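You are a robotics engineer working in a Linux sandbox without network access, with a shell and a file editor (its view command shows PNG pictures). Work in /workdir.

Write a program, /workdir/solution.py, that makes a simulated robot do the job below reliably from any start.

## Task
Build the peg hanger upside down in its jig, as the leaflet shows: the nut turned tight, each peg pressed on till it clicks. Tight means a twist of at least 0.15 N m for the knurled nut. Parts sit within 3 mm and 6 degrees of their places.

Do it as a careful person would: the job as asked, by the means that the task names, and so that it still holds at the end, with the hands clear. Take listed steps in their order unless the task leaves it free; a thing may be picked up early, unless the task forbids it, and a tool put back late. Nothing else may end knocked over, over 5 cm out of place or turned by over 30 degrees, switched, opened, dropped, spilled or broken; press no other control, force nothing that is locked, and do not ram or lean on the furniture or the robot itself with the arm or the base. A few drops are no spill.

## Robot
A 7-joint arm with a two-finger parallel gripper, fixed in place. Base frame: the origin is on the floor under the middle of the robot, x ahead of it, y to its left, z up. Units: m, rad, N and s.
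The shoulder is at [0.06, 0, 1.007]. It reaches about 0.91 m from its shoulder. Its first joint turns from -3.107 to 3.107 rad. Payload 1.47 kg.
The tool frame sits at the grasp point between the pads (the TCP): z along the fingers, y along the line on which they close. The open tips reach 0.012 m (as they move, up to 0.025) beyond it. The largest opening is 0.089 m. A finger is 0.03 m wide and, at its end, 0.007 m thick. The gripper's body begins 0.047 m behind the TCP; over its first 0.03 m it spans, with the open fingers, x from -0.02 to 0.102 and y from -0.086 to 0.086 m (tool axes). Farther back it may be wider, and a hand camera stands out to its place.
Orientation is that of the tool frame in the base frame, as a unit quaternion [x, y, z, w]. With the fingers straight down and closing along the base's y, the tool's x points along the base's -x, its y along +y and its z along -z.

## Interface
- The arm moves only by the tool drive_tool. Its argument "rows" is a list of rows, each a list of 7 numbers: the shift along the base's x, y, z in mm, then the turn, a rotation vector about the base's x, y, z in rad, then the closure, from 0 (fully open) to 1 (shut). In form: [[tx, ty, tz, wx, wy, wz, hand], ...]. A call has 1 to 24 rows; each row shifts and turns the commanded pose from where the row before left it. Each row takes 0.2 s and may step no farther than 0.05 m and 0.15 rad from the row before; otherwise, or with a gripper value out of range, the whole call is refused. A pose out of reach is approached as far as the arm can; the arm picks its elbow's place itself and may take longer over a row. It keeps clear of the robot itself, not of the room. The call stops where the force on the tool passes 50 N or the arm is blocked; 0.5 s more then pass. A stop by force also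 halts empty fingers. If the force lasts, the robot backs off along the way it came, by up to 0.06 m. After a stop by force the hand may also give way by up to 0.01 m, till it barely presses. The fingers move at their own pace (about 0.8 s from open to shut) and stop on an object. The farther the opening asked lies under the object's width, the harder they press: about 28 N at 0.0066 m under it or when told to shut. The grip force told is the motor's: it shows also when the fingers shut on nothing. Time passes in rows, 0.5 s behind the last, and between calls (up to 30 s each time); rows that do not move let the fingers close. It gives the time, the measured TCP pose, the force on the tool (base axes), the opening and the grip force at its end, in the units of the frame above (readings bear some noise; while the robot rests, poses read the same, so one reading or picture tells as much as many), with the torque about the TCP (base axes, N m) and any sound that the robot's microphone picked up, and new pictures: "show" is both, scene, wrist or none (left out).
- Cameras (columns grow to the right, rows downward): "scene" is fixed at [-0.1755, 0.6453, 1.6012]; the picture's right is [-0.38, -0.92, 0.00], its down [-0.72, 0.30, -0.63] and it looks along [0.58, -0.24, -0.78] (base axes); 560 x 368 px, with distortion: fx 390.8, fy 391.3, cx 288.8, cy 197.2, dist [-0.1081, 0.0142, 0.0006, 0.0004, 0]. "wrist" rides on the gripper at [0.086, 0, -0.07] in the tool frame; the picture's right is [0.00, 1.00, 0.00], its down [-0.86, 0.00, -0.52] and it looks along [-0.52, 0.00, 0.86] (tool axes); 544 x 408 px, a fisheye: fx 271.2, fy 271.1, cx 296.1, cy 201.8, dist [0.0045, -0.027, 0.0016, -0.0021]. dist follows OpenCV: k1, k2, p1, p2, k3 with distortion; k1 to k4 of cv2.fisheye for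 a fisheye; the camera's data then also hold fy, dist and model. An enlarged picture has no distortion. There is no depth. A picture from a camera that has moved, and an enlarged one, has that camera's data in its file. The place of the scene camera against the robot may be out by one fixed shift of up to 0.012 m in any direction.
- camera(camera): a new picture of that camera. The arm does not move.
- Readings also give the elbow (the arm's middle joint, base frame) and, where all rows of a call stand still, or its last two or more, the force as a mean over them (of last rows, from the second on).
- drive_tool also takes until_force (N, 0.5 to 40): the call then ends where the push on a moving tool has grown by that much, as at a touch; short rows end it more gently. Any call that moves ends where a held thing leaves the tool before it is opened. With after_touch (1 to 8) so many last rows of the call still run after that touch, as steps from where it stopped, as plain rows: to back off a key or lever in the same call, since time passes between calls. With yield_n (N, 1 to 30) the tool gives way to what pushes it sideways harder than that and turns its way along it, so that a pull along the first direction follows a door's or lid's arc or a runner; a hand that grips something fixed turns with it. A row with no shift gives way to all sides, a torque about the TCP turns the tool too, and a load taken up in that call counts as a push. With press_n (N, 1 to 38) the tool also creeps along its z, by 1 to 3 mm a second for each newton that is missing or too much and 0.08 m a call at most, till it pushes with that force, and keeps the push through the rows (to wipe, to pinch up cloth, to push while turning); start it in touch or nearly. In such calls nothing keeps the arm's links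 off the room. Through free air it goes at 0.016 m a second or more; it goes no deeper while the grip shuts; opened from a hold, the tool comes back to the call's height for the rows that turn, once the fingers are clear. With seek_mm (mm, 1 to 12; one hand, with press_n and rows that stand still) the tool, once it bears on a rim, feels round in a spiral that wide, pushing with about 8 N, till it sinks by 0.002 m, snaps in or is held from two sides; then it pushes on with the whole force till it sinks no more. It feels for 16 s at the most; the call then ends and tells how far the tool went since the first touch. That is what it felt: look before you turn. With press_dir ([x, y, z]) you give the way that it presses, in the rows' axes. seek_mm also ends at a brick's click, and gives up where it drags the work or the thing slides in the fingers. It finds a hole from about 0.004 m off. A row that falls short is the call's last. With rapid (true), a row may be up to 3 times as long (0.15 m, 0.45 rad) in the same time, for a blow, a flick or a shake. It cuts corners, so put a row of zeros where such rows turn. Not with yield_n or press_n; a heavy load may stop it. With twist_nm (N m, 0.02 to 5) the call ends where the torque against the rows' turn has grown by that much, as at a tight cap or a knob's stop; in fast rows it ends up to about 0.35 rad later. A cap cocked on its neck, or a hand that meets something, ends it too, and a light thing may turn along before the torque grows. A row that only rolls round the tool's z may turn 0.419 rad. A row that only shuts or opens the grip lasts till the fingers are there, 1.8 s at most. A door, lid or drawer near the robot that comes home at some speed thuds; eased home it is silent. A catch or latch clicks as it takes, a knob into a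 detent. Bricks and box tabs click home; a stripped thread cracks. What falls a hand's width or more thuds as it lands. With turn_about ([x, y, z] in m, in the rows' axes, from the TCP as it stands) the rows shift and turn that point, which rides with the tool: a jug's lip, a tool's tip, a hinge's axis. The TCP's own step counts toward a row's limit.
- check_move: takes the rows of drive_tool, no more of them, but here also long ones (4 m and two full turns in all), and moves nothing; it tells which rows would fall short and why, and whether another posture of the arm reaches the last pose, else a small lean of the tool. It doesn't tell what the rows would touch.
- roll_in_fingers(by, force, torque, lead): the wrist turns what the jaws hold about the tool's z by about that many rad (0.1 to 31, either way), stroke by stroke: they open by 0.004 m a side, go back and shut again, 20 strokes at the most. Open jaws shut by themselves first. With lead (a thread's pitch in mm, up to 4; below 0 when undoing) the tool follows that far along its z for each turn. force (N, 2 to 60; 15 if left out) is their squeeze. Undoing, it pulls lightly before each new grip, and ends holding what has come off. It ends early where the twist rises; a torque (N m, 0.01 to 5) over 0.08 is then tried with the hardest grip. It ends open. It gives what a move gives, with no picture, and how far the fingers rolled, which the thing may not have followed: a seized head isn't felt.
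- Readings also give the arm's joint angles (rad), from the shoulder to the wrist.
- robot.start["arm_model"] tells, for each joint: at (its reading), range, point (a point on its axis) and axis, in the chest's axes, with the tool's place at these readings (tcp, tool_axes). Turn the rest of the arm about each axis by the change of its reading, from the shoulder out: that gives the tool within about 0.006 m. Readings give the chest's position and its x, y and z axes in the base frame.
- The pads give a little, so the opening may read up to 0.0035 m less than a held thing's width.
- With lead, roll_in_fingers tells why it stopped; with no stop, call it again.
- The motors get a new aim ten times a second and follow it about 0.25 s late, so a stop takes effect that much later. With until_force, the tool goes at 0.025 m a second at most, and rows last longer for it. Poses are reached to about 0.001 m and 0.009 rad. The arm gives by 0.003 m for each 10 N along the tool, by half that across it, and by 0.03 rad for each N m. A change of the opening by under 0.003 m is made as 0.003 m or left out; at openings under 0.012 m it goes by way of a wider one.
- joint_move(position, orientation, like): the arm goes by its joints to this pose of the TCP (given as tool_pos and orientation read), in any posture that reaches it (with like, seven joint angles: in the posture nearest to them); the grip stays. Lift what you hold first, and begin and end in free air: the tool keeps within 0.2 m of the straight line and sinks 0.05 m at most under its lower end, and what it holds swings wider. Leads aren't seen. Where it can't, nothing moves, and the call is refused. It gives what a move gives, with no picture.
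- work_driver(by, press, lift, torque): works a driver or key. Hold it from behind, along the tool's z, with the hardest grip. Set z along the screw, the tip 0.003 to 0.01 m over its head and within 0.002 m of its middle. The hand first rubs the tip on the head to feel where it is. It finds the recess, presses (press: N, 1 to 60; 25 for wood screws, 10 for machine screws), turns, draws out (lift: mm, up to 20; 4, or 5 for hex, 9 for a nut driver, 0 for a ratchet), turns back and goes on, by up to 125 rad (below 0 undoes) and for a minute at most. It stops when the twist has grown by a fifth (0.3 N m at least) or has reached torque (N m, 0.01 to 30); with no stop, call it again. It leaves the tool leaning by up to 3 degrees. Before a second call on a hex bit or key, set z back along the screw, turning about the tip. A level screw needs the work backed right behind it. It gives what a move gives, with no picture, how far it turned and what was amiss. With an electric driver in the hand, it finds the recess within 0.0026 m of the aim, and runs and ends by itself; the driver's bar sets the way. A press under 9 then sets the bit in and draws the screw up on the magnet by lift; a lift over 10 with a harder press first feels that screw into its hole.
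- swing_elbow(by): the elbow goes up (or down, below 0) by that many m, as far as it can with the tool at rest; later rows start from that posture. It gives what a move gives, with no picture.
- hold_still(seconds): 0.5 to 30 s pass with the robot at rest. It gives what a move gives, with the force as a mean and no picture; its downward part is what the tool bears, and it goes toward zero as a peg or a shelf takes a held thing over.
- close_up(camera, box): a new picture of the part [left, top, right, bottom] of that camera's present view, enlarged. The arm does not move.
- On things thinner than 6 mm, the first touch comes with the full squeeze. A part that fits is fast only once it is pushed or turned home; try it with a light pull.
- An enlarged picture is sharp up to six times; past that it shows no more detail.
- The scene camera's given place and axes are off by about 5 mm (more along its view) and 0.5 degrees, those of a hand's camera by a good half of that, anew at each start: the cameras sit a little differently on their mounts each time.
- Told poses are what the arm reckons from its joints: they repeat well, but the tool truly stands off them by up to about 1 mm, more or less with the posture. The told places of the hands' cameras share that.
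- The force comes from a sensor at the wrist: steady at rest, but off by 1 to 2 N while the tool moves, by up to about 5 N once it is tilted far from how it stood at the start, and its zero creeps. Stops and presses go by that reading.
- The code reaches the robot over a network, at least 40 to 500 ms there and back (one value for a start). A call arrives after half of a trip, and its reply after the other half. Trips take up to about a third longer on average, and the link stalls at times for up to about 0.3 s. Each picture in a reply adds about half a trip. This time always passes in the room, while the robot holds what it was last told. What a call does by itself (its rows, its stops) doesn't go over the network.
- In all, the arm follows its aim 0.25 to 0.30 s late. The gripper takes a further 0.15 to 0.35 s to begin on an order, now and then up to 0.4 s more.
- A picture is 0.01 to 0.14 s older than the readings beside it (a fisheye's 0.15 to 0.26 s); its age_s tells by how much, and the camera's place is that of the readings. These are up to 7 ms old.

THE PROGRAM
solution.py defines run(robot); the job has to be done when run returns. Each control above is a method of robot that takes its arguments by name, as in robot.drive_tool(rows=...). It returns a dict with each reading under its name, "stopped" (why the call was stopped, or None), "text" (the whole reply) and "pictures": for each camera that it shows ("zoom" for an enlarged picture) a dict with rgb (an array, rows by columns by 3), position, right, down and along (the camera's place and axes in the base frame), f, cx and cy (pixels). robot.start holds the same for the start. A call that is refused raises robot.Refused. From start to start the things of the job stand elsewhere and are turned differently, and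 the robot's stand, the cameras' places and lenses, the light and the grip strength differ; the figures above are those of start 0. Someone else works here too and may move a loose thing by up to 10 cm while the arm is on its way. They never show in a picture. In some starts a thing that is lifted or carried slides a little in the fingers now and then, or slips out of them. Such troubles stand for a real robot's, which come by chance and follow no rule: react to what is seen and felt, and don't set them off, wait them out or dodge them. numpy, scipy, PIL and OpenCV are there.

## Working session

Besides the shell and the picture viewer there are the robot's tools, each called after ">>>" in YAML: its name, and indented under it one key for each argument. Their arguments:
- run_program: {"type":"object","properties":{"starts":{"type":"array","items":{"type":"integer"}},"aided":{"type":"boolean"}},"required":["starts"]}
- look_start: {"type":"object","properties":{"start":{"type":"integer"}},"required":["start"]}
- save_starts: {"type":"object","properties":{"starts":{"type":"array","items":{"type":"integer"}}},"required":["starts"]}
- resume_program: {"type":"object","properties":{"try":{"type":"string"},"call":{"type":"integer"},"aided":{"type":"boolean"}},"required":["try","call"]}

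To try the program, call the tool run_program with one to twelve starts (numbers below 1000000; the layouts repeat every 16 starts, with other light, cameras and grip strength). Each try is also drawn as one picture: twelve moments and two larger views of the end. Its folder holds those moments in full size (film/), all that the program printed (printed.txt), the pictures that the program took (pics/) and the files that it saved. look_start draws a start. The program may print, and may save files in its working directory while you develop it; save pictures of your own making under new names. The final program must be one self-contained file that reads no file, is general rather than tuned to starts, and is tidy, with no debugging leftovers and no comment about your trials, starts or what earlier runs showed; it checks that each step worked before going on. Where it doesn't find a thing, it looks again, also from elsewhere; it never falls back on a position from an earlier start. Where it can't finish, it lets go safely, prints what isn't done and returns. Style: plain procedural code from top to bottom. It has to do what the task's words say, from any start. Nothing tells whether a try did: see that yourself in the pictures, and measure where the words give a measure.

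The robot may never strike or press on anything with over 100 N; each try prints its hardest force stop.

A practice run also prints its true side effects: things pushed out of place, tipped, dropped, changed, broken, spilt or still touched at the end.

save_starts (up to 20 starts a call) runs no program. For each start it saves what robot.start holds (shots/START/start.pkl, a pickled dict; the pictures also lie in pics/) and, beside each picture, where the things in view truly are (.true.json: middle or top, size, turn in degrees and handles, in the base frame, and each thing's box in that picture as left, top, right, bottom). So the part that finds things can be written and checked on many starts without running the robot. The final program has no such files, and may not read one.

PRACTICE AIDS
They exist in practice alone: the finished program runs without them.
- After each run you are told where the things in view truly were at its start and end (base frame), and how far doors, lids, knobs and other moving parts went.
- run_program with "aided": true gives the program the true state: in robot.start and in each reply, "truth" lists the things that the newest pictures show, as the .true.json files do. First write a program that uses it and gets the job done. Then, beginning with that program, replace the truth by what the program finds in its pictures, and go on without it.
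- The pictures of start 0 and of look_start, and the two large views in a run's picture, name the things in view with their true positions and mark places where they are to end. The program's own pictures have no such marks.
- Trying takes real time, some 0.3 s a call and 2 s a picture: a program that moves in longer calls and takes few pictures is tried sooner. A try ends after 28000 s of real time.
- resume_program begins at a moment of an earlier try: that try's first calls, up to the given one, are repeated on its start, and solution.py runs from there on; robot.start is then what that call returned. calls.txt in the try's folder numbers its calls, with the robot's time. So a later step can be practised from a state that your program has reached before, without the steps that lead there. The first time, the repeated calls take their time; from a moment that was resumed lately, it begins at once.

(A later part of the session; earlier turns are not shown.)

View /workdir/runs/009_start5/film.png

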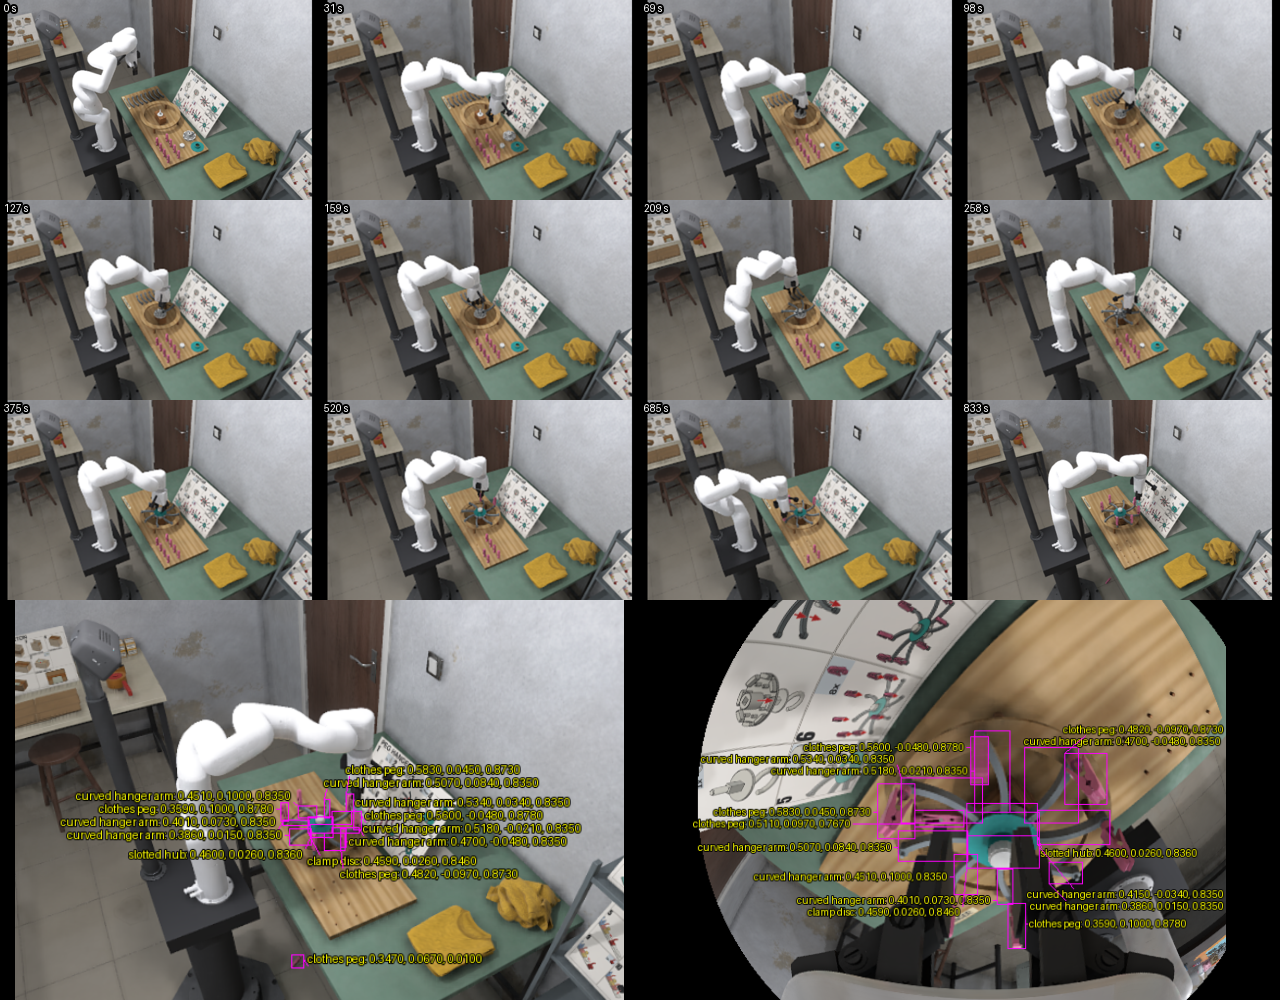

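```bash
cd /workdir && for s in 5 0 6 3; do ls -la --time-style=full-iso runs/009_start$s | awk '{print $7,$9}' | tr '\n' ' '; echo; done; tail -5 runs/009_start3/calls.txt | cut -c1-250; cat runs/009_start3/printed.txt | tail; grep -v cand runs/009_start3/log.txt | tail -8 | cut -c1-200; ls -la --time-style=full-iso runs/009_start5/pics | awk '{print $7,$9}' | grep png | awk 'NR%6==0'; ls -la --time-style=full-iso runs/009_start5/dbg | awk '{print $7,$9}' | awk 'NR%6==0'
```

```text
  11:35:46.483819631 . 09:22:29.831482346 .. 00:00:00.000000000 calls.txt 11:34:53.303817388 dbg 11:35:46.435819629 film 00:00:00.000000000 film.png 11:34:53.383817392 log.txt 11:34:53.286704190 pics 09:22:30.371482369 printed.txt 09:22:29.838471857 solution.py 
  11:38:47.487827266 . 09:22:29.831482346 .. 00:00:00.000000000 calls.txt 11:37:56.855825130 dbg 11:38:47.463827265 film 00:00:00.000000000 film.png 11:37:58.705125421 log.txt 11:38:05.507489527 pics 11:38:05.511825495 printed.txt 09:22:27.545699767 solution.py 
  11:31:36.139809072 . 09:22:29.831482346 .. 00:00:00.000000000 calls.txt 11:30:47.611807025 dbg 11:31:36.059809069 film 00:00:00.000000000 film.png 11:30:47.683807029 log.txt 11:30:47.593966947 pics 10:25:34.416360086 printed.txt 09:22:29.126853288 solution.py 
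  09:42:44.635533584 . 09:22:29.831482346 .. 00:00:00.000000000 calls.txt 09:41:26.131530273 dbg 09:42:44.615533584 film 00:00:00.000000000 film.png 09:41:08.309023819 log.txt 09:41:26.068439341 pics 09:22:29.527527034 printed.txt 09:22:29.031869280 solution.py 
162 281.1 s drive_tool
163 283.0 s drive_tool
164 285.0 s drive_tool
165 288.0 s drive_tool
166 288.1 s close_up
[ 272.7|v37]    set_down gap 0.32 lateral [ 0.24 -0.27] force [-0.8 -0.5  1.5] stopped in row 15: the force on the tool changed by as much as was asked; the commanded pose now lies on the row's line, 
[ 275.3|v38]    disc 0.91 [ 0.57 -0.41  0.27 -0.15  0.11 -0.  ]
[ 275.3|v38] == nut
[ 275.3|v38]    grip nut room 11.4 lean 0.0
[ 279.4|v39]    close look 0.83 [-0.88  0.4  -0.16  0.04 -0.03  4.23]
[ 279.4|v39]    grip nut room 38.7 lean 0.0
[ 285.0|v39]    gripped 31.9 27.9 [-0.3  0.1  0.5]
[ 285.0|v39]    held [-0. -0. -1.] -0.0
00:00:00.000000000 011_zoom.png
00:00:00.000000000 032_zoom.png
00:00:00.000000000 070_zoom.png
00:00:00.000000000 107_zoom.png
00:00:00.000000000 136_zoom.png
00:00:00.000000000 166_zoom.png
00:00:00.000000000 192_zoom.png
00:00:00.000000000 232_zoom.png
00:00:00.000000000 270_zoom.png
00:00:00.000000000 308_zoom.png
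00:00:00.000000000 344_zoom.png
09:23:02.412018015 v002.pkl
09:24:38.313995190 v008.pkl
09:27:55.901079835 v014.pkl
09:31:52.885003939 v020.pkl
09:34:57.621378552 v026.pkl
09:37:50.562540979 v032.pkl
09:41:39.777448087 v038.pkl
10:15:02.847819493 v044.pkl
10:32:37.595668527 v050.pkl
10:57:38.643723134 v056.pkl
11:22:09.993818120 v062.pkl
```

```bash
cd /workdir && python3 dev/rv.py 009_start5 3 f 40 41 43 44 46 47
```

```text
(no output)
```

View /workdir/pics/a.png

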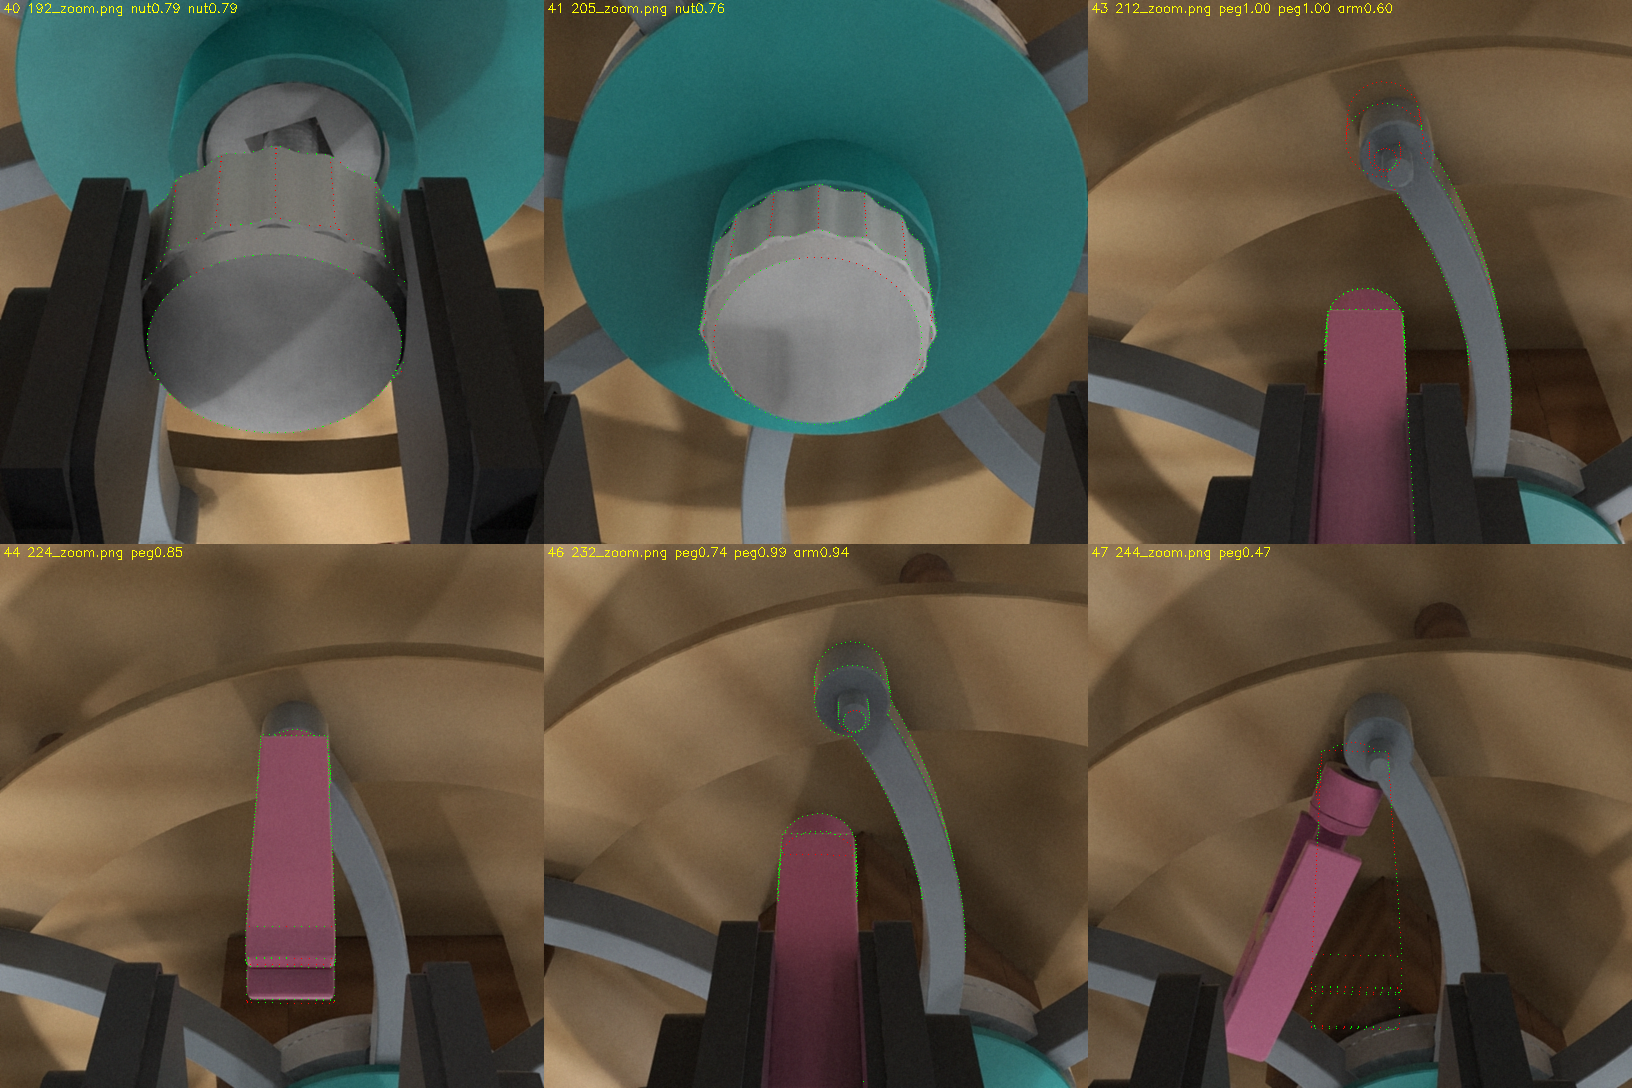

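```bash
cd /workdir && cat > dev/lg.sh <<'E'
#!/bin/bash
grep -v 'cand \|^time_s\|^tool_pos\|^orientation\|^ft_force\|^mean force\|^torque\|^grip_width\|^grasp_force\|^joint\|^elbow\|^chest\|^stopped in row' /workdir/runs/$1/log.txt | sed 's/stopped in row \([0-9]*\): the force on the tool changed.*/TOUCH/; s/  */ /g' | cut -c1-${2:-200}
E
chmod +x dev/lg.sh; dev/lg.sh 009_start5 170 | awk '/== peg 7/{f=1} f' | grep -v 'grip peg\|held\|REPLY\|gripped\|close look' | head -120
```

```text
[ 504.1|v44] == peg 7
[ 519.9|v46] hold firm 0.74 [-0.97 -0.32 2.14 0.33 0.65 -1.11] slid 0.99 [-2.46 -0.18 -1.15 0.76 -0.27 -1.67] opening 11.9
[ 519.9|v46] stud 0.94 [-1.05 -6.31 0.82 -0.41 -0. -2.89]
[ 521.3|v46] line_up miss [ 1.66 2.62 -0. ]
[ 522.2|v46] line_up miss [-3.21 -1.9 -0. ]
[ 523.2|v46] line_up miss [ 0.37 -4.38 0. ]
[ 525.8|v46] peg [ 2.6 3.1 5.02 0.85 0.22 -179.91] [ 0.3 -0.4 0.8] 0]]
[ 528.8|v46] peg [ 2.53 3.12 5.02 0.74 0.45 -179.91] [-0.4 -0.5 1.1] 0]]
[ 531.8|v46] peg [ 2.43 3.26 5.01 0.51 0.35 -179.91] [-0.6 -0.3 1.3] 0]]
[ 534.7|v46] peg [ 2.67 3.12 5.02 0.74 0.45 -179.91] [-0.4 -0.5 1.4] 0]]
[ 552.0|v46] peg [ 1.88 2.4 4.56 -2.04 0.61 178.94] [1.4 0.4 7. ] 0.0, 1.0]]
[ 555.5|v47] peg 0.47 [-1.36 1.52 7.08 0.35 -0.41 0.44]
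[ 555.5|v47] == peg 0
[ 571.0|v49] hold firm 0.74 [-0.1 -1.04 0.6 -0.43 -0.09 0.06] slid 1.0 [-1.38 -0.9 -2.21 0.5 0.19 -1.25] opening 11.9
[ 571.0|v49] stud 0.57 [-0.63 -6.26 -0.1 -0.01 -0. -2.34]
[ 572.4|v49] line_up miss [-0.67 0.7 0. ]
[ 573.3|v49] line_up miss [-0.47 -0.7 -0. ]
[ 574.2|v49] line_up miss [-0.57 -0.7 -0. ]
[ 576.3|v49] peg [ 0.31 -0.56 10.14 0.01 -0.13 0.18] [-0.2 0. 0.9] 0]]
[ 579.1|v49] peg [ 0.43 -1.03 10.15 -0.23 -0.06 0.18] [0.3 0.1 0.9] 0]]
[ 581.8|v49] peg [ 0.54 -1.22 10.15 -0.23 -0.06 0.18] [0.1 0.1 0.9] 0]]
[ 584.5|v49] peg [-0.04 -1.04 10.06 -0.15 0.19 0.02] [-0.2 -0.3 1.2] 0]]
[ 591.4|v49] peg [-1.39 -3.1 1.84 0.9 0.29 -0.14] [-0.7 -0.3 1.5] 0.0, 1.0]]
heard: snap
[ 594.5|v50] peg 0.54 [-1.34 -2.77 2.79 -0.45 0.28 2.42]
[ 594.5|v50] == peg 1
[ 607.1|v52] hold firm 0.99 [-1.65 0.35 -0.78 0.43 0.41 -1.08] slid 0.99 [-1.64 0.37 -0.67 0.69 -0.58 -1.53] opening 11.9
[ 607.1|v52] stud 0.91 [ 0.04 -3.38 0.06 0.04 -0.02 -1.84]
[ 608.5|v52] line_up miss [-0.74 -0.18 0. ]
[ 609.4|v52] line_up miss [-0.74 -0.05 0. ]
[ 610.3|v52] line_up miss [ 0.4 0.29 -0. ]
[ 612.3|v52] peg [ 0.18 0.4 10.28 -0.21 -0.04 0.27] [ 0.9 -0.6 2.1] 0]]
[ 615.6|v52] peg [ 0.27 -0.1 7.68 -0.21 -0.04 0.27] [-0.1 -0.7 2.6] 0]]
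[ 618.2|v52] peg [ 0.33 0.12 7.48 -0.21 -0.04 0.27] [ 0. -0.4 2.6] 0]]
[ 621.0|v52] peg [ 0.41 -0.09 7.48 -0.21 -0.04 0.27] [ 0. -0.5 2.8] 0]]
[ 638.3|v52] peg [-0.36 1.15 7.49 -0.6 0.28 -1.12] [2.7 0.7 7.4] 0]]
[ 642.0|v53] peg 0.89 [ 0.28 0.97 6.49 0.19 -0.64 -0.19]
[ 642.0|v53] == peg 2
[ 655.3|v55] hold firm 0.86 [ 1.92 0.26 1.84 -0.45 -1.02 0.8 ] slid 0.99 [ 4.61 0.31 6.66 -0.49 0.9 -0.8 ] opening 11.9
[ 655.3|v55] stud 0.92 [ 0.84 0.93 -0.34 -0.17 0.13 1.07]
[ 656.8|v55] line_up miss [-0.02 -0.54 0. ]
[ 657.7|v55] line_up miss [-0.02 -0.33 0. ]
[ 659.8|v55] peg [ -0.03 -0.32 8.62 -0.43 -0.32 -179.9 ] [-0.5 0.3 1.6] 0]]
[ 662.2|v55] peg [ -0.31 -0.41 8.59 -0.07 -0.14 -179.9 ] [-0.2 0.1 1.6] 0]]
[ 664.8|v55] peg [ -0.2 0.09 8.58 0.11 -0.13 -179.9 ] [-1.3 -0.1 2.2] 0]]
[ 667.3|v55] peg [ -0.38 0.1 8.35 0.65 0.05 -179.9 ] [-0.5 0.1 1.7] 0]]
[ 684.6|v55] peg [ 0.17 -1.51 8.31 0.43 -0.39 179.29] [-1. -2.8 10.6] 1, -0.0001, 1.0]]
[ 688.1|v56] peg 0.49 [-1.45 0.93 7.39 0.23 0.22 -2.24]
[ 688.1|v56] == peg 3
[ 701.4|v58] hold firm 0.97 [-1.93 -0.23 1.33 -0.36 0.62 -0.23] slid 0.97 [-3.14 -0.24 3.52 -0.48 -0.42 -0.21] opening 11.9
[ 701.4|v58] stud 0.95 [ 1.32 1.94 0.46 -0.12 -0.06 1.13]
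[ 702.8|v58] line_up miss [ 0.28 -0.15 0. ]
[ 704.8|v58] peg [ 0.27 0.15 9.36 -0.4 0.19 179.79] [-0.4 0. 2.4] 0]]
[ 707.8|v58] peg [ 0.13 0.57 8.96 -0.4 0.19 179.79] [-0.6 0.2 4.1] 0.0, 1.0]]
[ 710.8|v58] peg [ 0.13 0.57 7.06 -0.4 0.19 179.79] [0.3 0. 0.9] 0]]
[ 713.4|v58] peg [ 0.2 0.36 7.16 -0.4 0.19 179.79] [-0.2 -0.1 1.5] 0]]
[ 730.8|v58] peg [ 0.54 0.42 6.84 0.69 -0.45 179.02] [1.9 1.7 7.1] 001, 1.0]]
[ 734.5|v59] peg 0.84 [ 1.01 -0.34 8.16 0.12 1.25 -0.63]
[ 734.5|v59] == peg 4
[ 746.5|v61] hold firm 0.97 [-1.77 0.09 1.21 0.11 0.45 -0.4 ] slid 0.97 [-3.43 0.04 4.15 0.08 -0.26 -0.75] opening 11.9
[ 746.5|v61] stud 0.96 [ 0.32 -1.71 0.79 -0.24 -0.05 0.04]
[ 747.9|v61] line_up miss [-0.8 0.16 -0. ]
[ 748.8|v61] line_up miss [0.57 0.16 0. ]
[ 749.7|v61] line_up miss [ 0.1 -0.54 0. ]
[ 752.3|v61] peg [ 0.14 0.9 8.13 -0.04 -0.34 179.91] [0.3 0. 1.9] 0]]
[ 756.0|v61] peg [ 0.02 1.6 1.83 -0.04 -0.34 179.91] [-2.7 0.2 13.8] 0.0, 1.0]]
heard: snap
[ 758.8|v61] peg [ 0.04 1.48 1.83 0.09 -0.47 179.91] [ 0.3 -0.5 2.3] 0]]
[ 761.7|v61] peg [ -0.24 1.19 1.82 0.21 -0.34 179.91] [-0.4 -0.2 2.3] 0]]
[ 779.0|v61] peg [ 0.29 0.44 1.83 -0.54 -0.6 178.62] [ 0. -2.5 8.3] 0.0, 1.0]]
[ 782.7|v62] peg 0.84 [ 0.66 0.19 4.12 0.24 0.85 -1.18]
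[ 782.7|v62] == peg 5
[ 795.1|v64] hold firm 0.99 [-1.68 0.06 1.49 0.18 0.04 -0.53] slid 0.99 [-3.47 0.03 4.65 0.08 -0.81 -0.57] opening 11.9
[ 795.1|v64] stud 0.93 [-0.76 -4.38 0.78 -0.33 -0.06 -1.93]
[ 796.5|v64] line_up miss [-0.82 0.36 -0. ]
[ 797.5|v64] line_up miss [ 0.73 -0.23 -0. ]
[ 798.4|v64] line_up miss [ 0.73 -0.13 -0. ]
[ 801.0|v64] peg [ 0.85 0.17 8.71 0.55 -0.21 -179.95] [ 0.6 -0.4 2.3] 0]]
[ 804.5|v64] peg [ 0.89 0.35 6.1 -0.11 -0.5 -179.94] [ 0.6 -0.2 2. ] 0]]
[ 807.5|v64] peg [ 0.67 0.55 6.1 -0.11 -0.5 -179.94] [ 0.2 -0.2 1.9] 0]]
[ 810.7|v64] peg [ 0.53 0.68 6.1 -0.11 -0.5 -179.94] [ 0.5 -0.2 1.7] 0]]
[ 828.0|v64] peg [ 1.27 -1.13 6.11 -0.33 -0.28 179.18] [1.2 1. 7. ] 0.0, 1.0]]
[ 831.7|v65] peg 0.85 [ 1.45 -1.13 8.22 -0.09 1.24 -0.2 ]
```

```bash
cd /workdir && dev/lg.sh 009_start0 170 | awk '/== nut/{f=1} f' | grep -v 'grip peg\|held\|REPLY\|gripped\|close look\|line_up\|survey' | head -110
```

```text
[ 295.8|v38] == nut
[ 295.8|v38] grip nut room 13.86 lean 0.0
[ 300.6|v39] grip nut room 11.16 lean 0.0
[ 309.5|v40] hold firm 0.77 [-0.11 -0.38 -0.74 0.02 -0. 0.11] slid 0.77 [-0.18 -0.52 -0.88 -0.09 0.06 0.09] opening 30.4
[ 313.7|v40] nut touch [ -0.43 -0.06 -2.43 0.1 0.01 -112.71] [ 1. -0.2 0.3] TOUCH
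[ 381.9|v40] time_s: 381.9
fingers rolled: 19.722
strokes: 7 [-0.95 0.69 -5.32 -0.93 -0.57 16.93]
[ 446.8|v40] time_s: 446.8
fingers rolled: 15.708
strokes: 6 [-0.6 0.54 -7.12 -0.7 -0.03 16.82]
[ 472.4|v40] time_s: 472.4
fingers rolled: 2.199
strokes: 3
stopped: the twist at the wrist rose to the torque asked for [ 0.7 0.12 -6.92 -1.08 0.28 107.98]
[ 474.0|v41] nut 0.77 [-1.18 0.77 2.41 0.16 0.01 10.98]
[ 474.0|v41] == peg 6
[ 487.8|v43] hold firm 0.99 [-1.68 0.44 1.21 0.42 -0.24 0.39] slid 1.0 [-3.49 0.41 4.51 0.31 -1.01 0.68] opening 11.9
[ 487.8|v43] stud 0.91 [-0.95 4.44 0.83 0.04 0.08 2.25]
[ 493.7|v43] peg [ 0.59 -0.26 9.32 0.57 -0.1 -179.73] [ 1.3 -0.9 1.6] 0]]
[ 497.4|v43] peg [ 0.98 -0.08 7.84 1.37 -0.06 -179.73] [-0.3 -3.1 14.2] 3, -0.0003, 1.0]]
[ 501.2|v43] peg [ 2.55 -0.21 2.05 1.61 0.04 -179.73] [-0.6 -4.5 22.8] 4, -0.0005, 1.0]]
heard: snap
[ 504.9|v43] peg [ 3.56 -0.19 2.07 2.18 -0.01 -179.72] [ 0.2 -2.3 3. ] 1, -0.0001, 1.0]]
[ 522.3|v43] peg [ 3.61 -0.43 2. -2.9 0.13 179.36] [ 1.9 -2.7 9.1] 1, -0.0002, 1.0]]
[ 525.8|v44] peg 0.87 [ 1.5 0.42 4.05 -0.18 1.25 0.5 ]
[ 525.8|v44] == peg 7
[ 541.7|v46] hold firm 0.96 [-1.39 0.33 1.42 0.18 0.99 -0.56] slid 0.99 [-3.17 0.33 4.59 0.47 0.34 -0.12] opening 11.9
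[ 541.7|v46] stud 0.93 [-0.33 3.39 0.94 -0.34 -0.07 1.03]
[ 548.2|v46] peg [ 0.82 0.09 8.58 -0.1 -0.36 179.69] [ 1.1 -0.5 1.8] 0]]
[ 552.0|v46] peg [ 0.79 -0.07 5.98 -0.35 -0.11 179.69] [-0.6 -3.7 14.4] 2, -0.0003, 1.0]]
[ 555.5|v46] peg [ 1.14 -0.59 1.98 -0.73 -0.23 179.69] [ 0.8 -1.1 3.3] 1, -0.0001, 1.0]]
heard: snap
[ 559.2|v46] peg [ 0.94 -0.49 1.98 -0.73 -0.23 179.69] [ 0.9 -1.2 2.1] 0]]
[ 576.6|v46] peg [ 0.33 -0.07 1.88 -0.86 0.66 179.37] [ 2. -1.2 9. ] 1, -0.0002, 1.0]]
[ 580.6|v47] peg 0.89 [ 0.01 0.29 2.8 -0.05 1.2 -0.51]
[ 580.6|v47] == peg 0
[ 596.5|v49] hold firm 1.0 [-0.35 -0.25 -0.2 0.37 -0.08 0.21] slid 0.99 [-0.46 -0.25 0.02 0.42 -0.23 0.17] opening 11.9
[ 596.5|v49] stud 0.94 [-0.59 1.42 -0.23 0.11 0.01 -0.08]
[ 602.4|v49] peg [ 0.04 -1.11 8.44 -0.46 -0.32 0.08] [ 1.3 -1.5 1.9] 0]]
[ 606.1|v49] peg [ 0.11 -0.9 6.04 -0.46 -0.32 0.08] [ 1. -2. 1.7] 001, 1.0]]
[ 609.5|v49] peg [ 0.18 -1.11 6.04 -0.46 -0.32 0.08] [ 1.1 -1.8 1.4] 0]]
[ 612.7|v49] peg [ 0.25 -1.18 6.14 -0.46 -0.32 0.08] [ 0.8 -2. 1.4] 0]]
[ 630.1|v49] peg [-0.05 -0.72 6.04 -0.7 -0.04 -0.8 ] [ 2.9 -1.6 9. ] 001, 1.0]]
[ 633.9|v50] peg 0.85 [-0.3 -0.72 6.89 0.2 -0.56 -1.4 ]
[ 633.9|v50] == peg 1
[ 647.0|v52] hold firm 1.0 [ 0.78 0.12 0.28 -0.05 -0.39 0.83] slid 0.99 [ 1.15 0.12 0.94 -0.14 -0.1 0.75] opening 11.9
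[ 647.0|v52] stud 0.94 [ 0.89 1.35 -0.28 -0.04 -0.14 0.25]
[ 651.0|v52] peg [ -0.35 -0.58 8.83 -0.11 -0.46 -179.99] [ 1.6 -1.4 1.7] 0]]
[ 654.8|v52] peg [ -0.26 -0.96 6.13 0.61 -0.28 -179.99] [ 1.7 -1.4 2.1] 0]]
[ 657.9|v52] peg [ -0.26 -0.96 6.03 0.61 -0.28 -179.99] [ 1.4 -1.5 1.9] 0]]
[ 661.0|v52] peg [ -0.14 -0.74 6.03 0.79 -0.1 -179.98] [ 1.4 -1.4 2. ] 0]]
[ 678.4|v52] peg [ -0.74 0.49 5.73 -0.78 0.81 179.09] [ 0.2 -0.4 7.7] 1, -0.0001, 1.0]]
[ 681.9|v53] peg 0.94 [-0.68 0.7 6.09 -0.03 -0.38 -1.65]
[ 681.9|v53] == peg 2
[ 696.3|v55] hold firm 0.93 [ 0.96 -0.05 0.72 0.11 0.49 -1.23] slid 0.99 [ 4.52 -0.21 6.96 0.01 1.66 0.92] opening 11.9
[ 696.3|v55] stud 0.92 [ 1.42 4.01 -0.63 0.07 0.12 1.63]
[ 701.9|v55] peg [ -0.16 0.22 9.84 -0.56 0.03 -179.8 ] [ 1.4 -1.1 2. ] 0]]
[ 705.1|v55] peg [ -0.23 0.15 7.84 -0.56 0.03 -179.8 ] [ 1.2 -0.8 0.6] 0]]
[ 708.1|v55] peg [ -0.3 0.36 7.74 -0.56 0.03 -179.8 ] [ 1. -1. 1.2] 0]]
[ 711.1|v55] peg [ -0.37 0.43 7.64 -0.56 0.03 -179.8 ] [ 1.3 -1.2 1.3] 0]]
[ 728.5|v55] peg [ -0.34 0.46 7.46 1.16 -0.45 179.06] [ 3.3 -1.5 8.7] 001, 1.0]]
[ 732.0|v56] peg 0.86 [-1.37 0.56 8.97 0.16 0.19 1.13]
[ 732.0|v56] == peg 3
[ 745.9|v58] hold firm 0.89 [-1.12 -0.24 1.66 -0.12 0.4 0.23] slid 0.99 [-2.81 -0.16 4.68 0.65 -0.07 -0.15] opening 11.9
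[ 745.9|v58] stud 0.95 [ 1.1 2.53 -0.41 0.18 -0.02 1.38]
[ 751.1|v58] peg [ 1.96 0.15 14.37 -0.31 0.26 179.81] [ 1.3 -1. 1.1] 0]]
[ 754.5|v58] peg [ 2.44 -1.1 13.17 -0.44 1.15 179.96] [ 0.7 -1. 3.6] 0.0, 1.0]]
[ 758.2|v58] peg [ 2.5 -0.8 10.48 -0.7 1.15 179.96] [ 0.9 -0.8 1.2] 0]]
[ 761.1|v58] peg [ 2.81 -1.4 10.78 -0.7 1.15 179.96] [ 1.2 -0.8 1.3] 0]]
[ 778.5|v58] peg [ 3.09 -0.77 10.74 0.46 0.26 179.16] [0.9 1.5 7.5] 0.0, 1.0]]
[ 782.1|v59] peg 0.87 [ 2.07 -0.33 9.15 0.01 1.25 -0.83]
[ 782.1|v59] == peg 4
[ 794.6|v61] hold firm 0.89 [-1.28 -0.27 0.79 -0.02 0.13 -0.82] slid 0.98 [-3.79 -0.14 5.17 0.75 -0.65 -0.47] opening 11.9
[ 794.6|v61] stud 0.95 [0.14 1.01 0.56 0.03 0.08 1.09]
[ 799.9|v61] peg [ 0.32 0.51 14.02 -0.28 0.03 -179.82] [ 1.2 -0.8 0.7] 0]]
[ 803.1|v61] peg [ 0.18 1.93 14.12 -0.28 0.03 -179.82] [ 1.3 -0.9 1.1] 0]]
[ 806.5|v61] peg [ 0.48 2.12 14.14 -0.02 0.33 -179.82] [ 1. -0.8 1. ] 0]]
[ 809.7|v61] peg [ 0.27 1.2 14.24 -0.02 0.33 -179.82] [ 1.3 -0.6 1. ] 0]]
[ 816.9|v61] peg [ 3.7 0.96 6.17 -1.33 -1.19 -179.82] [-0.3 -2. 3.1] 1, -0.0001, 1.0]]
heard: snap
[ 820.7|v62] peg 0.84 [ 1.51 0.69 3.85 -0.11 1.18 0.83]
[ 820.7|v62] == peg 5
[ 830.9|v64] !! peg no loose peg is to be seen
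[ 830.9|v64] == peg 5
[ 842.2|v66] !! peg no loose peg is to be seen
[ 842.2|v66] == peg 5
[ 854.7|v68] !! peg no loose peg is to be seen
[ 854.7|v68] == peg 5
[ 865.8|v70] !! peg no loose peg is to be seen
```

```bash
cd /workdir && dev/lg.sh 009_start6 170 | grep 'hold\|!!\|set_down\|nut\|LOW\|REPLY' | cut -c1-150 | head -40; echo; dev/lg.sh 009_start6 170 | grep -B9 -A8 '!!'; for s in 0 3; do echo; dev/lg.sh 009_start$s 170 | awk '/== nut/{exit} 1' | grep 'hold\|!!\|LOW\|REPLY\|lean 0.[0-9][0-9]\|lean 0.[1-9]' | cut -c1-150; done
```

```text
[ 31.8|v7] survey nut [(477.0, -248.0, 1)]
[ 44.4|v8] survey nut []
[ 58.3|v10] hold firm 0.93 [-0.43 -0.3 -0.06 0.02 -0.04 -0.02] slid 0.93 [-0.43 -0.31 -0.08 0.02 -0.04 -0.02] opening 25.6
[ 64.4|v10] set_down gap 0.36 lateral [0.42 0.21] force [-0.7 0. 0.4] TOUCH
[ 83.7|v13] hold firm 0.91 [-0.54 0.55 0.28 0.42 0.8 -0.33] slid 0.9 [-0.52 0.58 -0.36 0.71 3.3 -0.05] opening 9.2
[ 88.9|v13] set_down gap 1.22 lateral [ 0.57 -0.08] force [-0.9 0. 1.6] TOUCH
[ 112.2|v16] hold firm 0.93 [ 0.42 0.68 0.73 0.02 0.81 -0.42] slid 0.91 [ 2.14 0.2 -1.01 -1.63 -2.51 -0.35] opening 9.2
[ 118.3|v16] set_down gap 0.64 lateral [ 0.15 -0.27] force [-0.7 -0.3 1.1] TOUCH
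[ 139.3|v19] hold firm 0.89 [0.53 0.2 0.6 0.57 0.63 0.17] slid 0.87 [0.57 0.19 0.38 0.58 1. 0.35] opening 9.2
[ 145.5|v19] set_down gap 0.38 lateral [ 0.92 -0.15] force [-0.6 0. 1. ] TOUCH
[ 163.4|v22] hold firm 0.85 [ 0.59 -0.1 0.16 2.7 -0.13 0.57] slid 0.87 [ 0.71 0.02 -0.17 3.42 0.19 0.65] opening 9.2
[ 168.4|v22] set_down gap 0.23 lateral [0.14 0.27] force [-0.6 0.3 0.9] TOUCH
[ 184.2|v25] hold firm 0.89 [-0.01 0.12 0.38 -0.17 0.92 -0.23] slid 0.88 [ 0.04 0.13 0.11 -0.11 1.39 -0.19] opening 9.2
[ 188.5|v25] set_down gap 0.47 lateral [0.19 0.09] force [-1. 0. 1.3] TOUCH
[ 202.4|v28] hold firm 0.86 [ 0.44 0.23 -0.91 2.46 -0.92 0.18] slid 0.83 [-0.26 -0.05 -0.71 1.24 1.64 0.41] opening 9.2
[ 208.2|v28] set_down gap -0.34 lateral [ 0.26 -0.92] force [-1.8 0.4 5.1] None
[ 222.1|v31] hold firm 0.83 [-0.07 0. -0.33 2.13 -0.66 0.41] slid 0.9 [-1.64 -0.46 1.2 -0.32 2.55 0.26] opening 9.2
[ 228.2|v31] set_down gap 0.35 lateral [ 0.82 -0.73] force [-1.1 0.4 1.7] TOUCH
[ 242.2|v34] hold firm 0.88 [-0.18 -0.01 -0.23 -0.47 0.47 0.04] slid 0.87 [-0.19 0.01 -0.44 -0.39 1.1 0.11] opening 9.2
[ 247.6|v34] set_down gap 0.7 lateral [0.48 0.21] force [-0.6 0. 1.2] TOUCH
[ 261.0|v37] hold firm 0.79 [-0.14 -0.31 -0.02 -0.28 -0.26 0.41] slid 0.8 [-0.14 -0.32 -0.03 -0.26 -0.29 1.11] opening 34.8
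[ 267.7|v37] set_down gap 0.79 lateral [0.2 0.5] force [-0.6 -0.3 1.2] TOUCH
[ 270.5|v38] == nut
[ 270.5|v38] grip nut room 11.61 lean 0.0
[ 275.3|v39] grip nut room 10.49 lean 0.0
[ 283.2|v40] hold firm 0.63 [-0.83 -0.22 2.15 -2.37 6.55 0.55] slid 0.81 [-0.86 -0.24 1.93 0.05 -0.08 -0.39] opening 30.4
[ 286.8|v40] nut touch [ -0.43 0.41 -2.25 -0.18 0.15 -44.96] [-0.3 0.1 1.2] TOUCH
[ 352.7|v40] REPLY ['ft_force: [-0.5, 0.2, 0.5]', 'mean force: [-0.46, 0.24, 0.57]', 'torque: [-0.03, -0.07, 0.0]', 'grip_width: 0.0451', 'grasp_force
[ 416.5|v40] REPLY ['ft_force: [-0.7, 0.2, 0.4]', 'mean force: [-0.63, 0.07, 0.31]', 'torque: [-0.03, -0.11, 0.0]', 'grip_width: 0.0451', 'grasp_force
[ 442.8|v40] REPLY ['ft_force: [-0.2, 0.3, 0.4]', 'mean force: [-0.2, 0.41, 0.34]', 'torque: [-0.04, -0.02, -0.01]', 'grip_width: 0.046', 'grasp_force
[ 444.2|v41] nut 0.77 [-1.33 -0.61 3.09 -0.05 0.36 5.37]
[ 456.5|v43] hold firm 1.0 [-1.46 -0.45 1.12 -0.51 -0.17 0.39] slid 1.0 [-2.97 -0.44 3.94 -0.47 -0.79 0.53] opening 12.0
[ 505.0|v46] hold firm 0.97 [-1.38 -0.64 1.61 -0.56 0.94 0.08] slid 0.98 [-2.66 -0.61 3.97 -0.28 0.54 -0.07] opening 12.0
[ 523.9|v46] REPLY ['ft_force: [-2.2, -0.8, 2.5]', 'mean force: [-1.58, -0.24, 10.62]', 'torque: [-0.01, 0.02, -0.03]', 'grip_width: 0.012', 'grasp_fo
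[ 539.3|v48] REPLY ['ft_force: [-0.2, 0.1, -0.3]', 'torque: [-0.01, -0.03, -0.01]', 'grip_width: 0.0', 'grasp_force: 20.8', 'heard: thud', 'stopped in
[ 539.3|v48] !! peg a part slipped out of the fingers
[ 549.7|v50] hold firm 1.0 [ 0.46 -0.19 -1.23 -0.33 0.2 -0.66] slid 0.99 [ 0.09 -0.19 -1.84 -0.35 0.39 -0.67] opening 12.0
[ 557.2|v50] REPLY ['ft_force: [-3.8, -0.8, 12.8]', 'torque: [-0.06, 0.16, -0.03]', 'grip_width: 0.012', 'grasp_force: 27.9', 'heard: snap']
[ 595.2|v53] hold firm 0.98 [ 0.99 0.11 0.07 0.28 -0.39 0.06] slid 0.98 [ 1.4 0.11 0.84 0.33 -0.16 0.13] opening 12.0
[ 641.3|v56] hold firm 0.97 [-0.91 -0.14 1.86 -0.16 -0.2 -0.16] slid 0.97 [-2.45 -0.15 4.76 -0.4 -1.76 0.19] opening 12.0

heard: snap
[ 526.7|v47] peg 0.39 [-0.65 -1.21 5.53 -0.13 1.63 -0.26]
[ 526.7|v47] == peg 0
[ 526.7|v47] grip peg room 21.22 lean 0.0
[ 531.7|v48] close look 0.96 [-0.8 0.1 0.88 0.07 0.03 1.9 ]
[ 531.7|v48] grip peg room 21.11 lean 0.0
[ 537.1|v48] gripped 12.0 27.6 [-0.3 0.2 0.2]
[ 537.1|v48] held [-0. -0. -1.] 0.0
[ 539.3|v48] REPLY ['ft_force: [-0.2, 0.1, -0.3]', 'torque: [-0.01, -0.03, -0.01]', 'grip_width: 0.0', 'grasp_force: 20.8', 'heard: thud', 'stopped in row 8: the held thi
[ 539.3|v48] !! peg a part slipped out of the fingers
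[ 539.3|v48] == peg 0
[ 539.3|v48] grip peg room 21.32 lean 0.0
[ 541.0|v49] close look 0.97 [ -0.69 0.4 0.78 -0.02 0.15 177.74]
[ 541.0|v49] grip peg room 20.44 lean 0.0
[ 546.1|v49] gripped 12.0 27.8 [-0.2 0.3 0. ]
[ 546.1|v49] held [-0. -0. -1.] -0.0
[ 549.7|v50] hold firm 1.0 [ 0.46 -0.19 -1.23 -0.33 0.2 -0.66] slid 0.99 [ 0.09 -0.19 -1.84 -0.35 0.39 -0.67] opening 12.0
[ 549.7|v50] stud 0.93 [-0.68 -6.31 -1.47 -0.66 -0.17 -3.38]

[ 55.5|v9] LOW ELBOW [0.27, 0.1748, 1.1259] [0.764, 0.995, -0.372, 1.059, 0.34, 1.145, -0.766]
[ 57.7|v9] LOW ELBOW [0.27, 0.1748, 1.1259] [0.764, 0.995, -0.372, 1.059, 0.34, 1.145, -0.766]
[ 60.4|v10] hold firm 0.94 [ 0.05 -0.24 0.01 0.05 0.04 0.02] slid 0.94 [ 0.05 -0.24 0.01 0.06 0.04 0.02] opening 25.5
[ 88.3|v13] hold firm 0.95 [-0.61 -0.18 0.01 0.04 0.92 0.07] slid 0.95 [-0.6 -0.18 -0.2 0.08 1.42 0.16] opening 9.3
[ 119.3|v16] hold firm 0.94 [-0.74 -0.34 0.08 0.05 0.77 -0.25] slid 0.94 [-0.76 -0.33 0.02 0.11 1.08 -0.27] opening 9.3
[ 148.8|v19] hold firm 0.93 [-1.07 0.33 -0.03 0.23 0.62 -0.45] slid 0.93 [-1.18 0.35 0.04 0.3 1.03 -0.4 ] opening 9.3
[ 173.4|v22] hold firm 0.94 [-1.02 0.45 0.39 0.11 0.91 -0.64] slid 0.94 [-1.14 0.46 0.52 0.19 1.16 -0.61] opening 9.3
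[ 195.2|v25] hold firm 0.92 [-0.23 0.62 -0.11 -0.12 0.64 -0.5 ] slid 0.9 [-0.19 0.63 -0.36 -0.08 1.15 -0.47] opening 9.3
[ 210.6|v27] LOW ELBOW [0.1349, 0.2722, 1.1031] [1.311, 1.066, -0.042, 0.853, 0.031, 1.223, -0.984]
[ 212.6|v27] LOW ELBOW [0.1361, 0.2741, 1.095] [1.307, 1.093, -0.038, 0.873, 0.03, 1.182, -0.984]
[ 214.1|v27] LOW ELBOW [0.1358, 0.2739, 1.0961] [1.307, 1.091, -0.038, 0.874, 0.03, 1.18, -0.986]
[ 217.6|v28] hold firm 0.91 [-1. 0.63 0.09 0.08 0.9 -0.62] slid 0.83 [ 1.76 1.02 -2.03 2.63 -5.48 -0.35] opening 9.3
[ 227.4|v29] grip arm room 5.44 lean 0.12
[ 230.7|v30] grip arm room 5.22 lean 0.12
[ 232.6|v30] LOW ELBOW [0.1421, 0.2691, 1.105] [1.281, 1.059, -0.024, 0.894, 0.012, 1.077, -1.012]
[ 234.5|v30] LOW ELBOW [0.144, 0.2729, 1.0913] [1.278, 1.107, -0.021, 0.869, 0.01, 1.052, -1.011]
[ 236.1|v30] LOW ELBOW [0.1439, 0.2731, 1.0921] [1.278, 1.105, -0.023, 0.874, 0.01, 1.052, -1.012]
[ 239.4|v31] hold firm 0.91 [-0.02 -0.04 0.73 -0.54 1.09 0.21] slid 0.95 [-0.03 -0.04 0.58 -0.52 1.65 0.27] opening 9.3
[ 248.4|v32] grip arm room 30.57 lean 0.24
[ 251.7|v33] grip arm room 30.86 lean 0.24
[ 254.2|v33] LOW ELBOW [0.149, 0.266, 1.106] [1.25, 1.056, -0.016, 0.941, 0.017, 0.909, -1.037]
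[ 256.3|v33] LOW ELBOW [0.151, 0.2711, 1.089] [1.248, 1.115, -0.012, 0.89, 0.016, 0.899, -1.037]
[ 258.7|v33] LOW ELBOW [0.1511, 0.2711, 1.0901] [1.25, 1.11, -0.014, 0.902, 0.014, 0.89, -1.033]
[ 262.1|v34] hold firm 0.79 [ 0.93 -0.29 0.32 2.28 0.05 1.12] slid 0.77 [ 1.44 -0.31 -0.51 2.33 -0.79 1.15] opening 9.6
[ 272.7|v35] grip disc room 18.45 lean 0.06
[ 276.1|v35] LOW ELBOW [0.3131, 0.1109, 1.1179] [0.415, 1.012, -0.017, 0.874, -0.026, 1.218, -2.332]
[ 276.1|v36] grip disc room 18.7 lean 0.06
[ 277.8|v36] LOW ELBOW [0.3121, 0.124, 1.105] [0.471, 1.059, -0.066, 0.871, 0.019, 1.176, -2.314]
[ 279.8|v36] LOW ELBOW [0.3151, 0.125, 1.0971] [0.468, 1.087, -0.061, 0.883, 0.016, 1.134, -2.313]
[ 281.9|v36] LOW ELBOW [0.3151, 0.125, 1.0971] [0.468, 1.087, -0.061, 0.883, 0.016, 1.134, -2.313]
[ 285.3|v37] hold firm 0.85 [-0.57 0.1 -0.51 0.21 -0.38 0. ] slid 0.85 [-0.58 0.1 -0.52 0.2 -0.4 0.25] opening 34.5

[ 59.6|v10] hold firm 0.89 [-0.14 0.57 0.08 0.04 -0.12 0.03] slid 0.89 [-0.14 0.57 0.08 0.02 -0.12 0.03] opening 26.0
[ 85.9|v13] hold firm 0.95 [ 0.59 -0.47 1.43 0.47 1.3 0.57] slid 0.95 [ 0.62 -0.48 1.34 0.46 1.42 0.6 ] opening 9.2
[ 115.7|v16] hold firm 0.78 [ 1. -1.16 0.66 2.75 0.49 2.07] slid 0.41 [-1.5 -0.56 -0.17 0.59 -7.84 1.31] opening 9.2
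[ 142.2|v19] hold firm 0.94 [ 0.36 -0.4 0.64 0.71 0.95 -0.27] slid 0.95 [ 0.39 -0.39 0.48 0.75 1.24 -0.26] opening 9.2
[ 165.8|v22] hold firm 0.79 [ 0.81 -0.9 0.58 2.67 0.22 1.3 ] slid 0.45 [ 0.89 -0.24 -2.71 0.96 -14.38 0.24] opening 9.2
[ 187.7|v25] hold firm 0.87 [-0.62 -0.69 0.72 0.37 1.12 0.48] slid 0.91 [-0.6 -0.67 0.6 0.37 1.43 0.18] opening 9.2
[ 207.8|v28] hold firm 0.93 [-0.45 -0.52 0.43 0.43 1.19 0.32] slid 0.92 [-0.39 -0.5 0.13 0.62 1.74 0.37] opening 9.2
[ 226.0|v31] hold firm 0.92 [-0.32 0.36 0.87 0.78 1.19 -0.3 ] slid 0.9 [-0.39 0.36 0.84 0.84 1.61 -0.11] opening 9.2
[ 239.1|v33] LOW ELBOW [0.2369, 0.213, 1.117] [0.749, 1.059, 0.737, 1.086, -0.674, 1.223, -0.841]
[ 240.9|v33] LOW ELBOW [0.2392, 0.2151, 1.108] [0.75, 1.087, 0.723, 1.1, -0.684, 1.183, -0.834]
[ 242.3|v33] LOW ELBOW [0.2401, 0.2152, 1.1081] [0.75, 1.087, 0.723, 1.1, -0.684, 1.183, -0.834]
[ 245.5|v34] hold firm 0.94 [-0.04 0.06 1.73 0.38 1.25 -0.07] slid 0.95 [-0.13 0.07 1.98 0.44 1.09 -0.14] opening 9.2
[ 254.2|v35] grip disc room 19.44 lean 0.03
[ 257.2|v35] LOW ELBOW [0.3431, 0.0209, 1.0979] [-0.049, 1.124, 0.719, 0.838, -0.681, 1.335, -2.269]
[ 257.2|v36] grip disc room 19.55 lean 0.03
[ 258.5|v36] LOW ELBOW [0.3452, 0.0299, 1.0858] [-0.012, 1.164, 0.703, 0.836, -0.689, 1.293, -2.238]
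[ 260.4|v36] LOW ELBOW [0.3481, 0.0289, 1.077] [-0.014, 1.194, 0.689, 0.848, -0.696, 1.255, -2.232]
[ 262.3|v36] LOW ELBOW [0.3481, 0.0289, 1.077] [-0.014, 1.192, 0.691, 0.848, -0.696, 1.255, -2.232]
[ 265.6|v37] hold firm 0.84 [ 0.47 -0.26 -0.22 0.59 -0.23 0.03] slid 0.84 [ 0.5 -0.28 -0.26 0.63 -0.26 0.83] opening 34.9
```

```bash
cd /workdir && python3 dev/rv.py 009_start0 3 f 42 43 49 55 44 53
```

```text
(no output)
```

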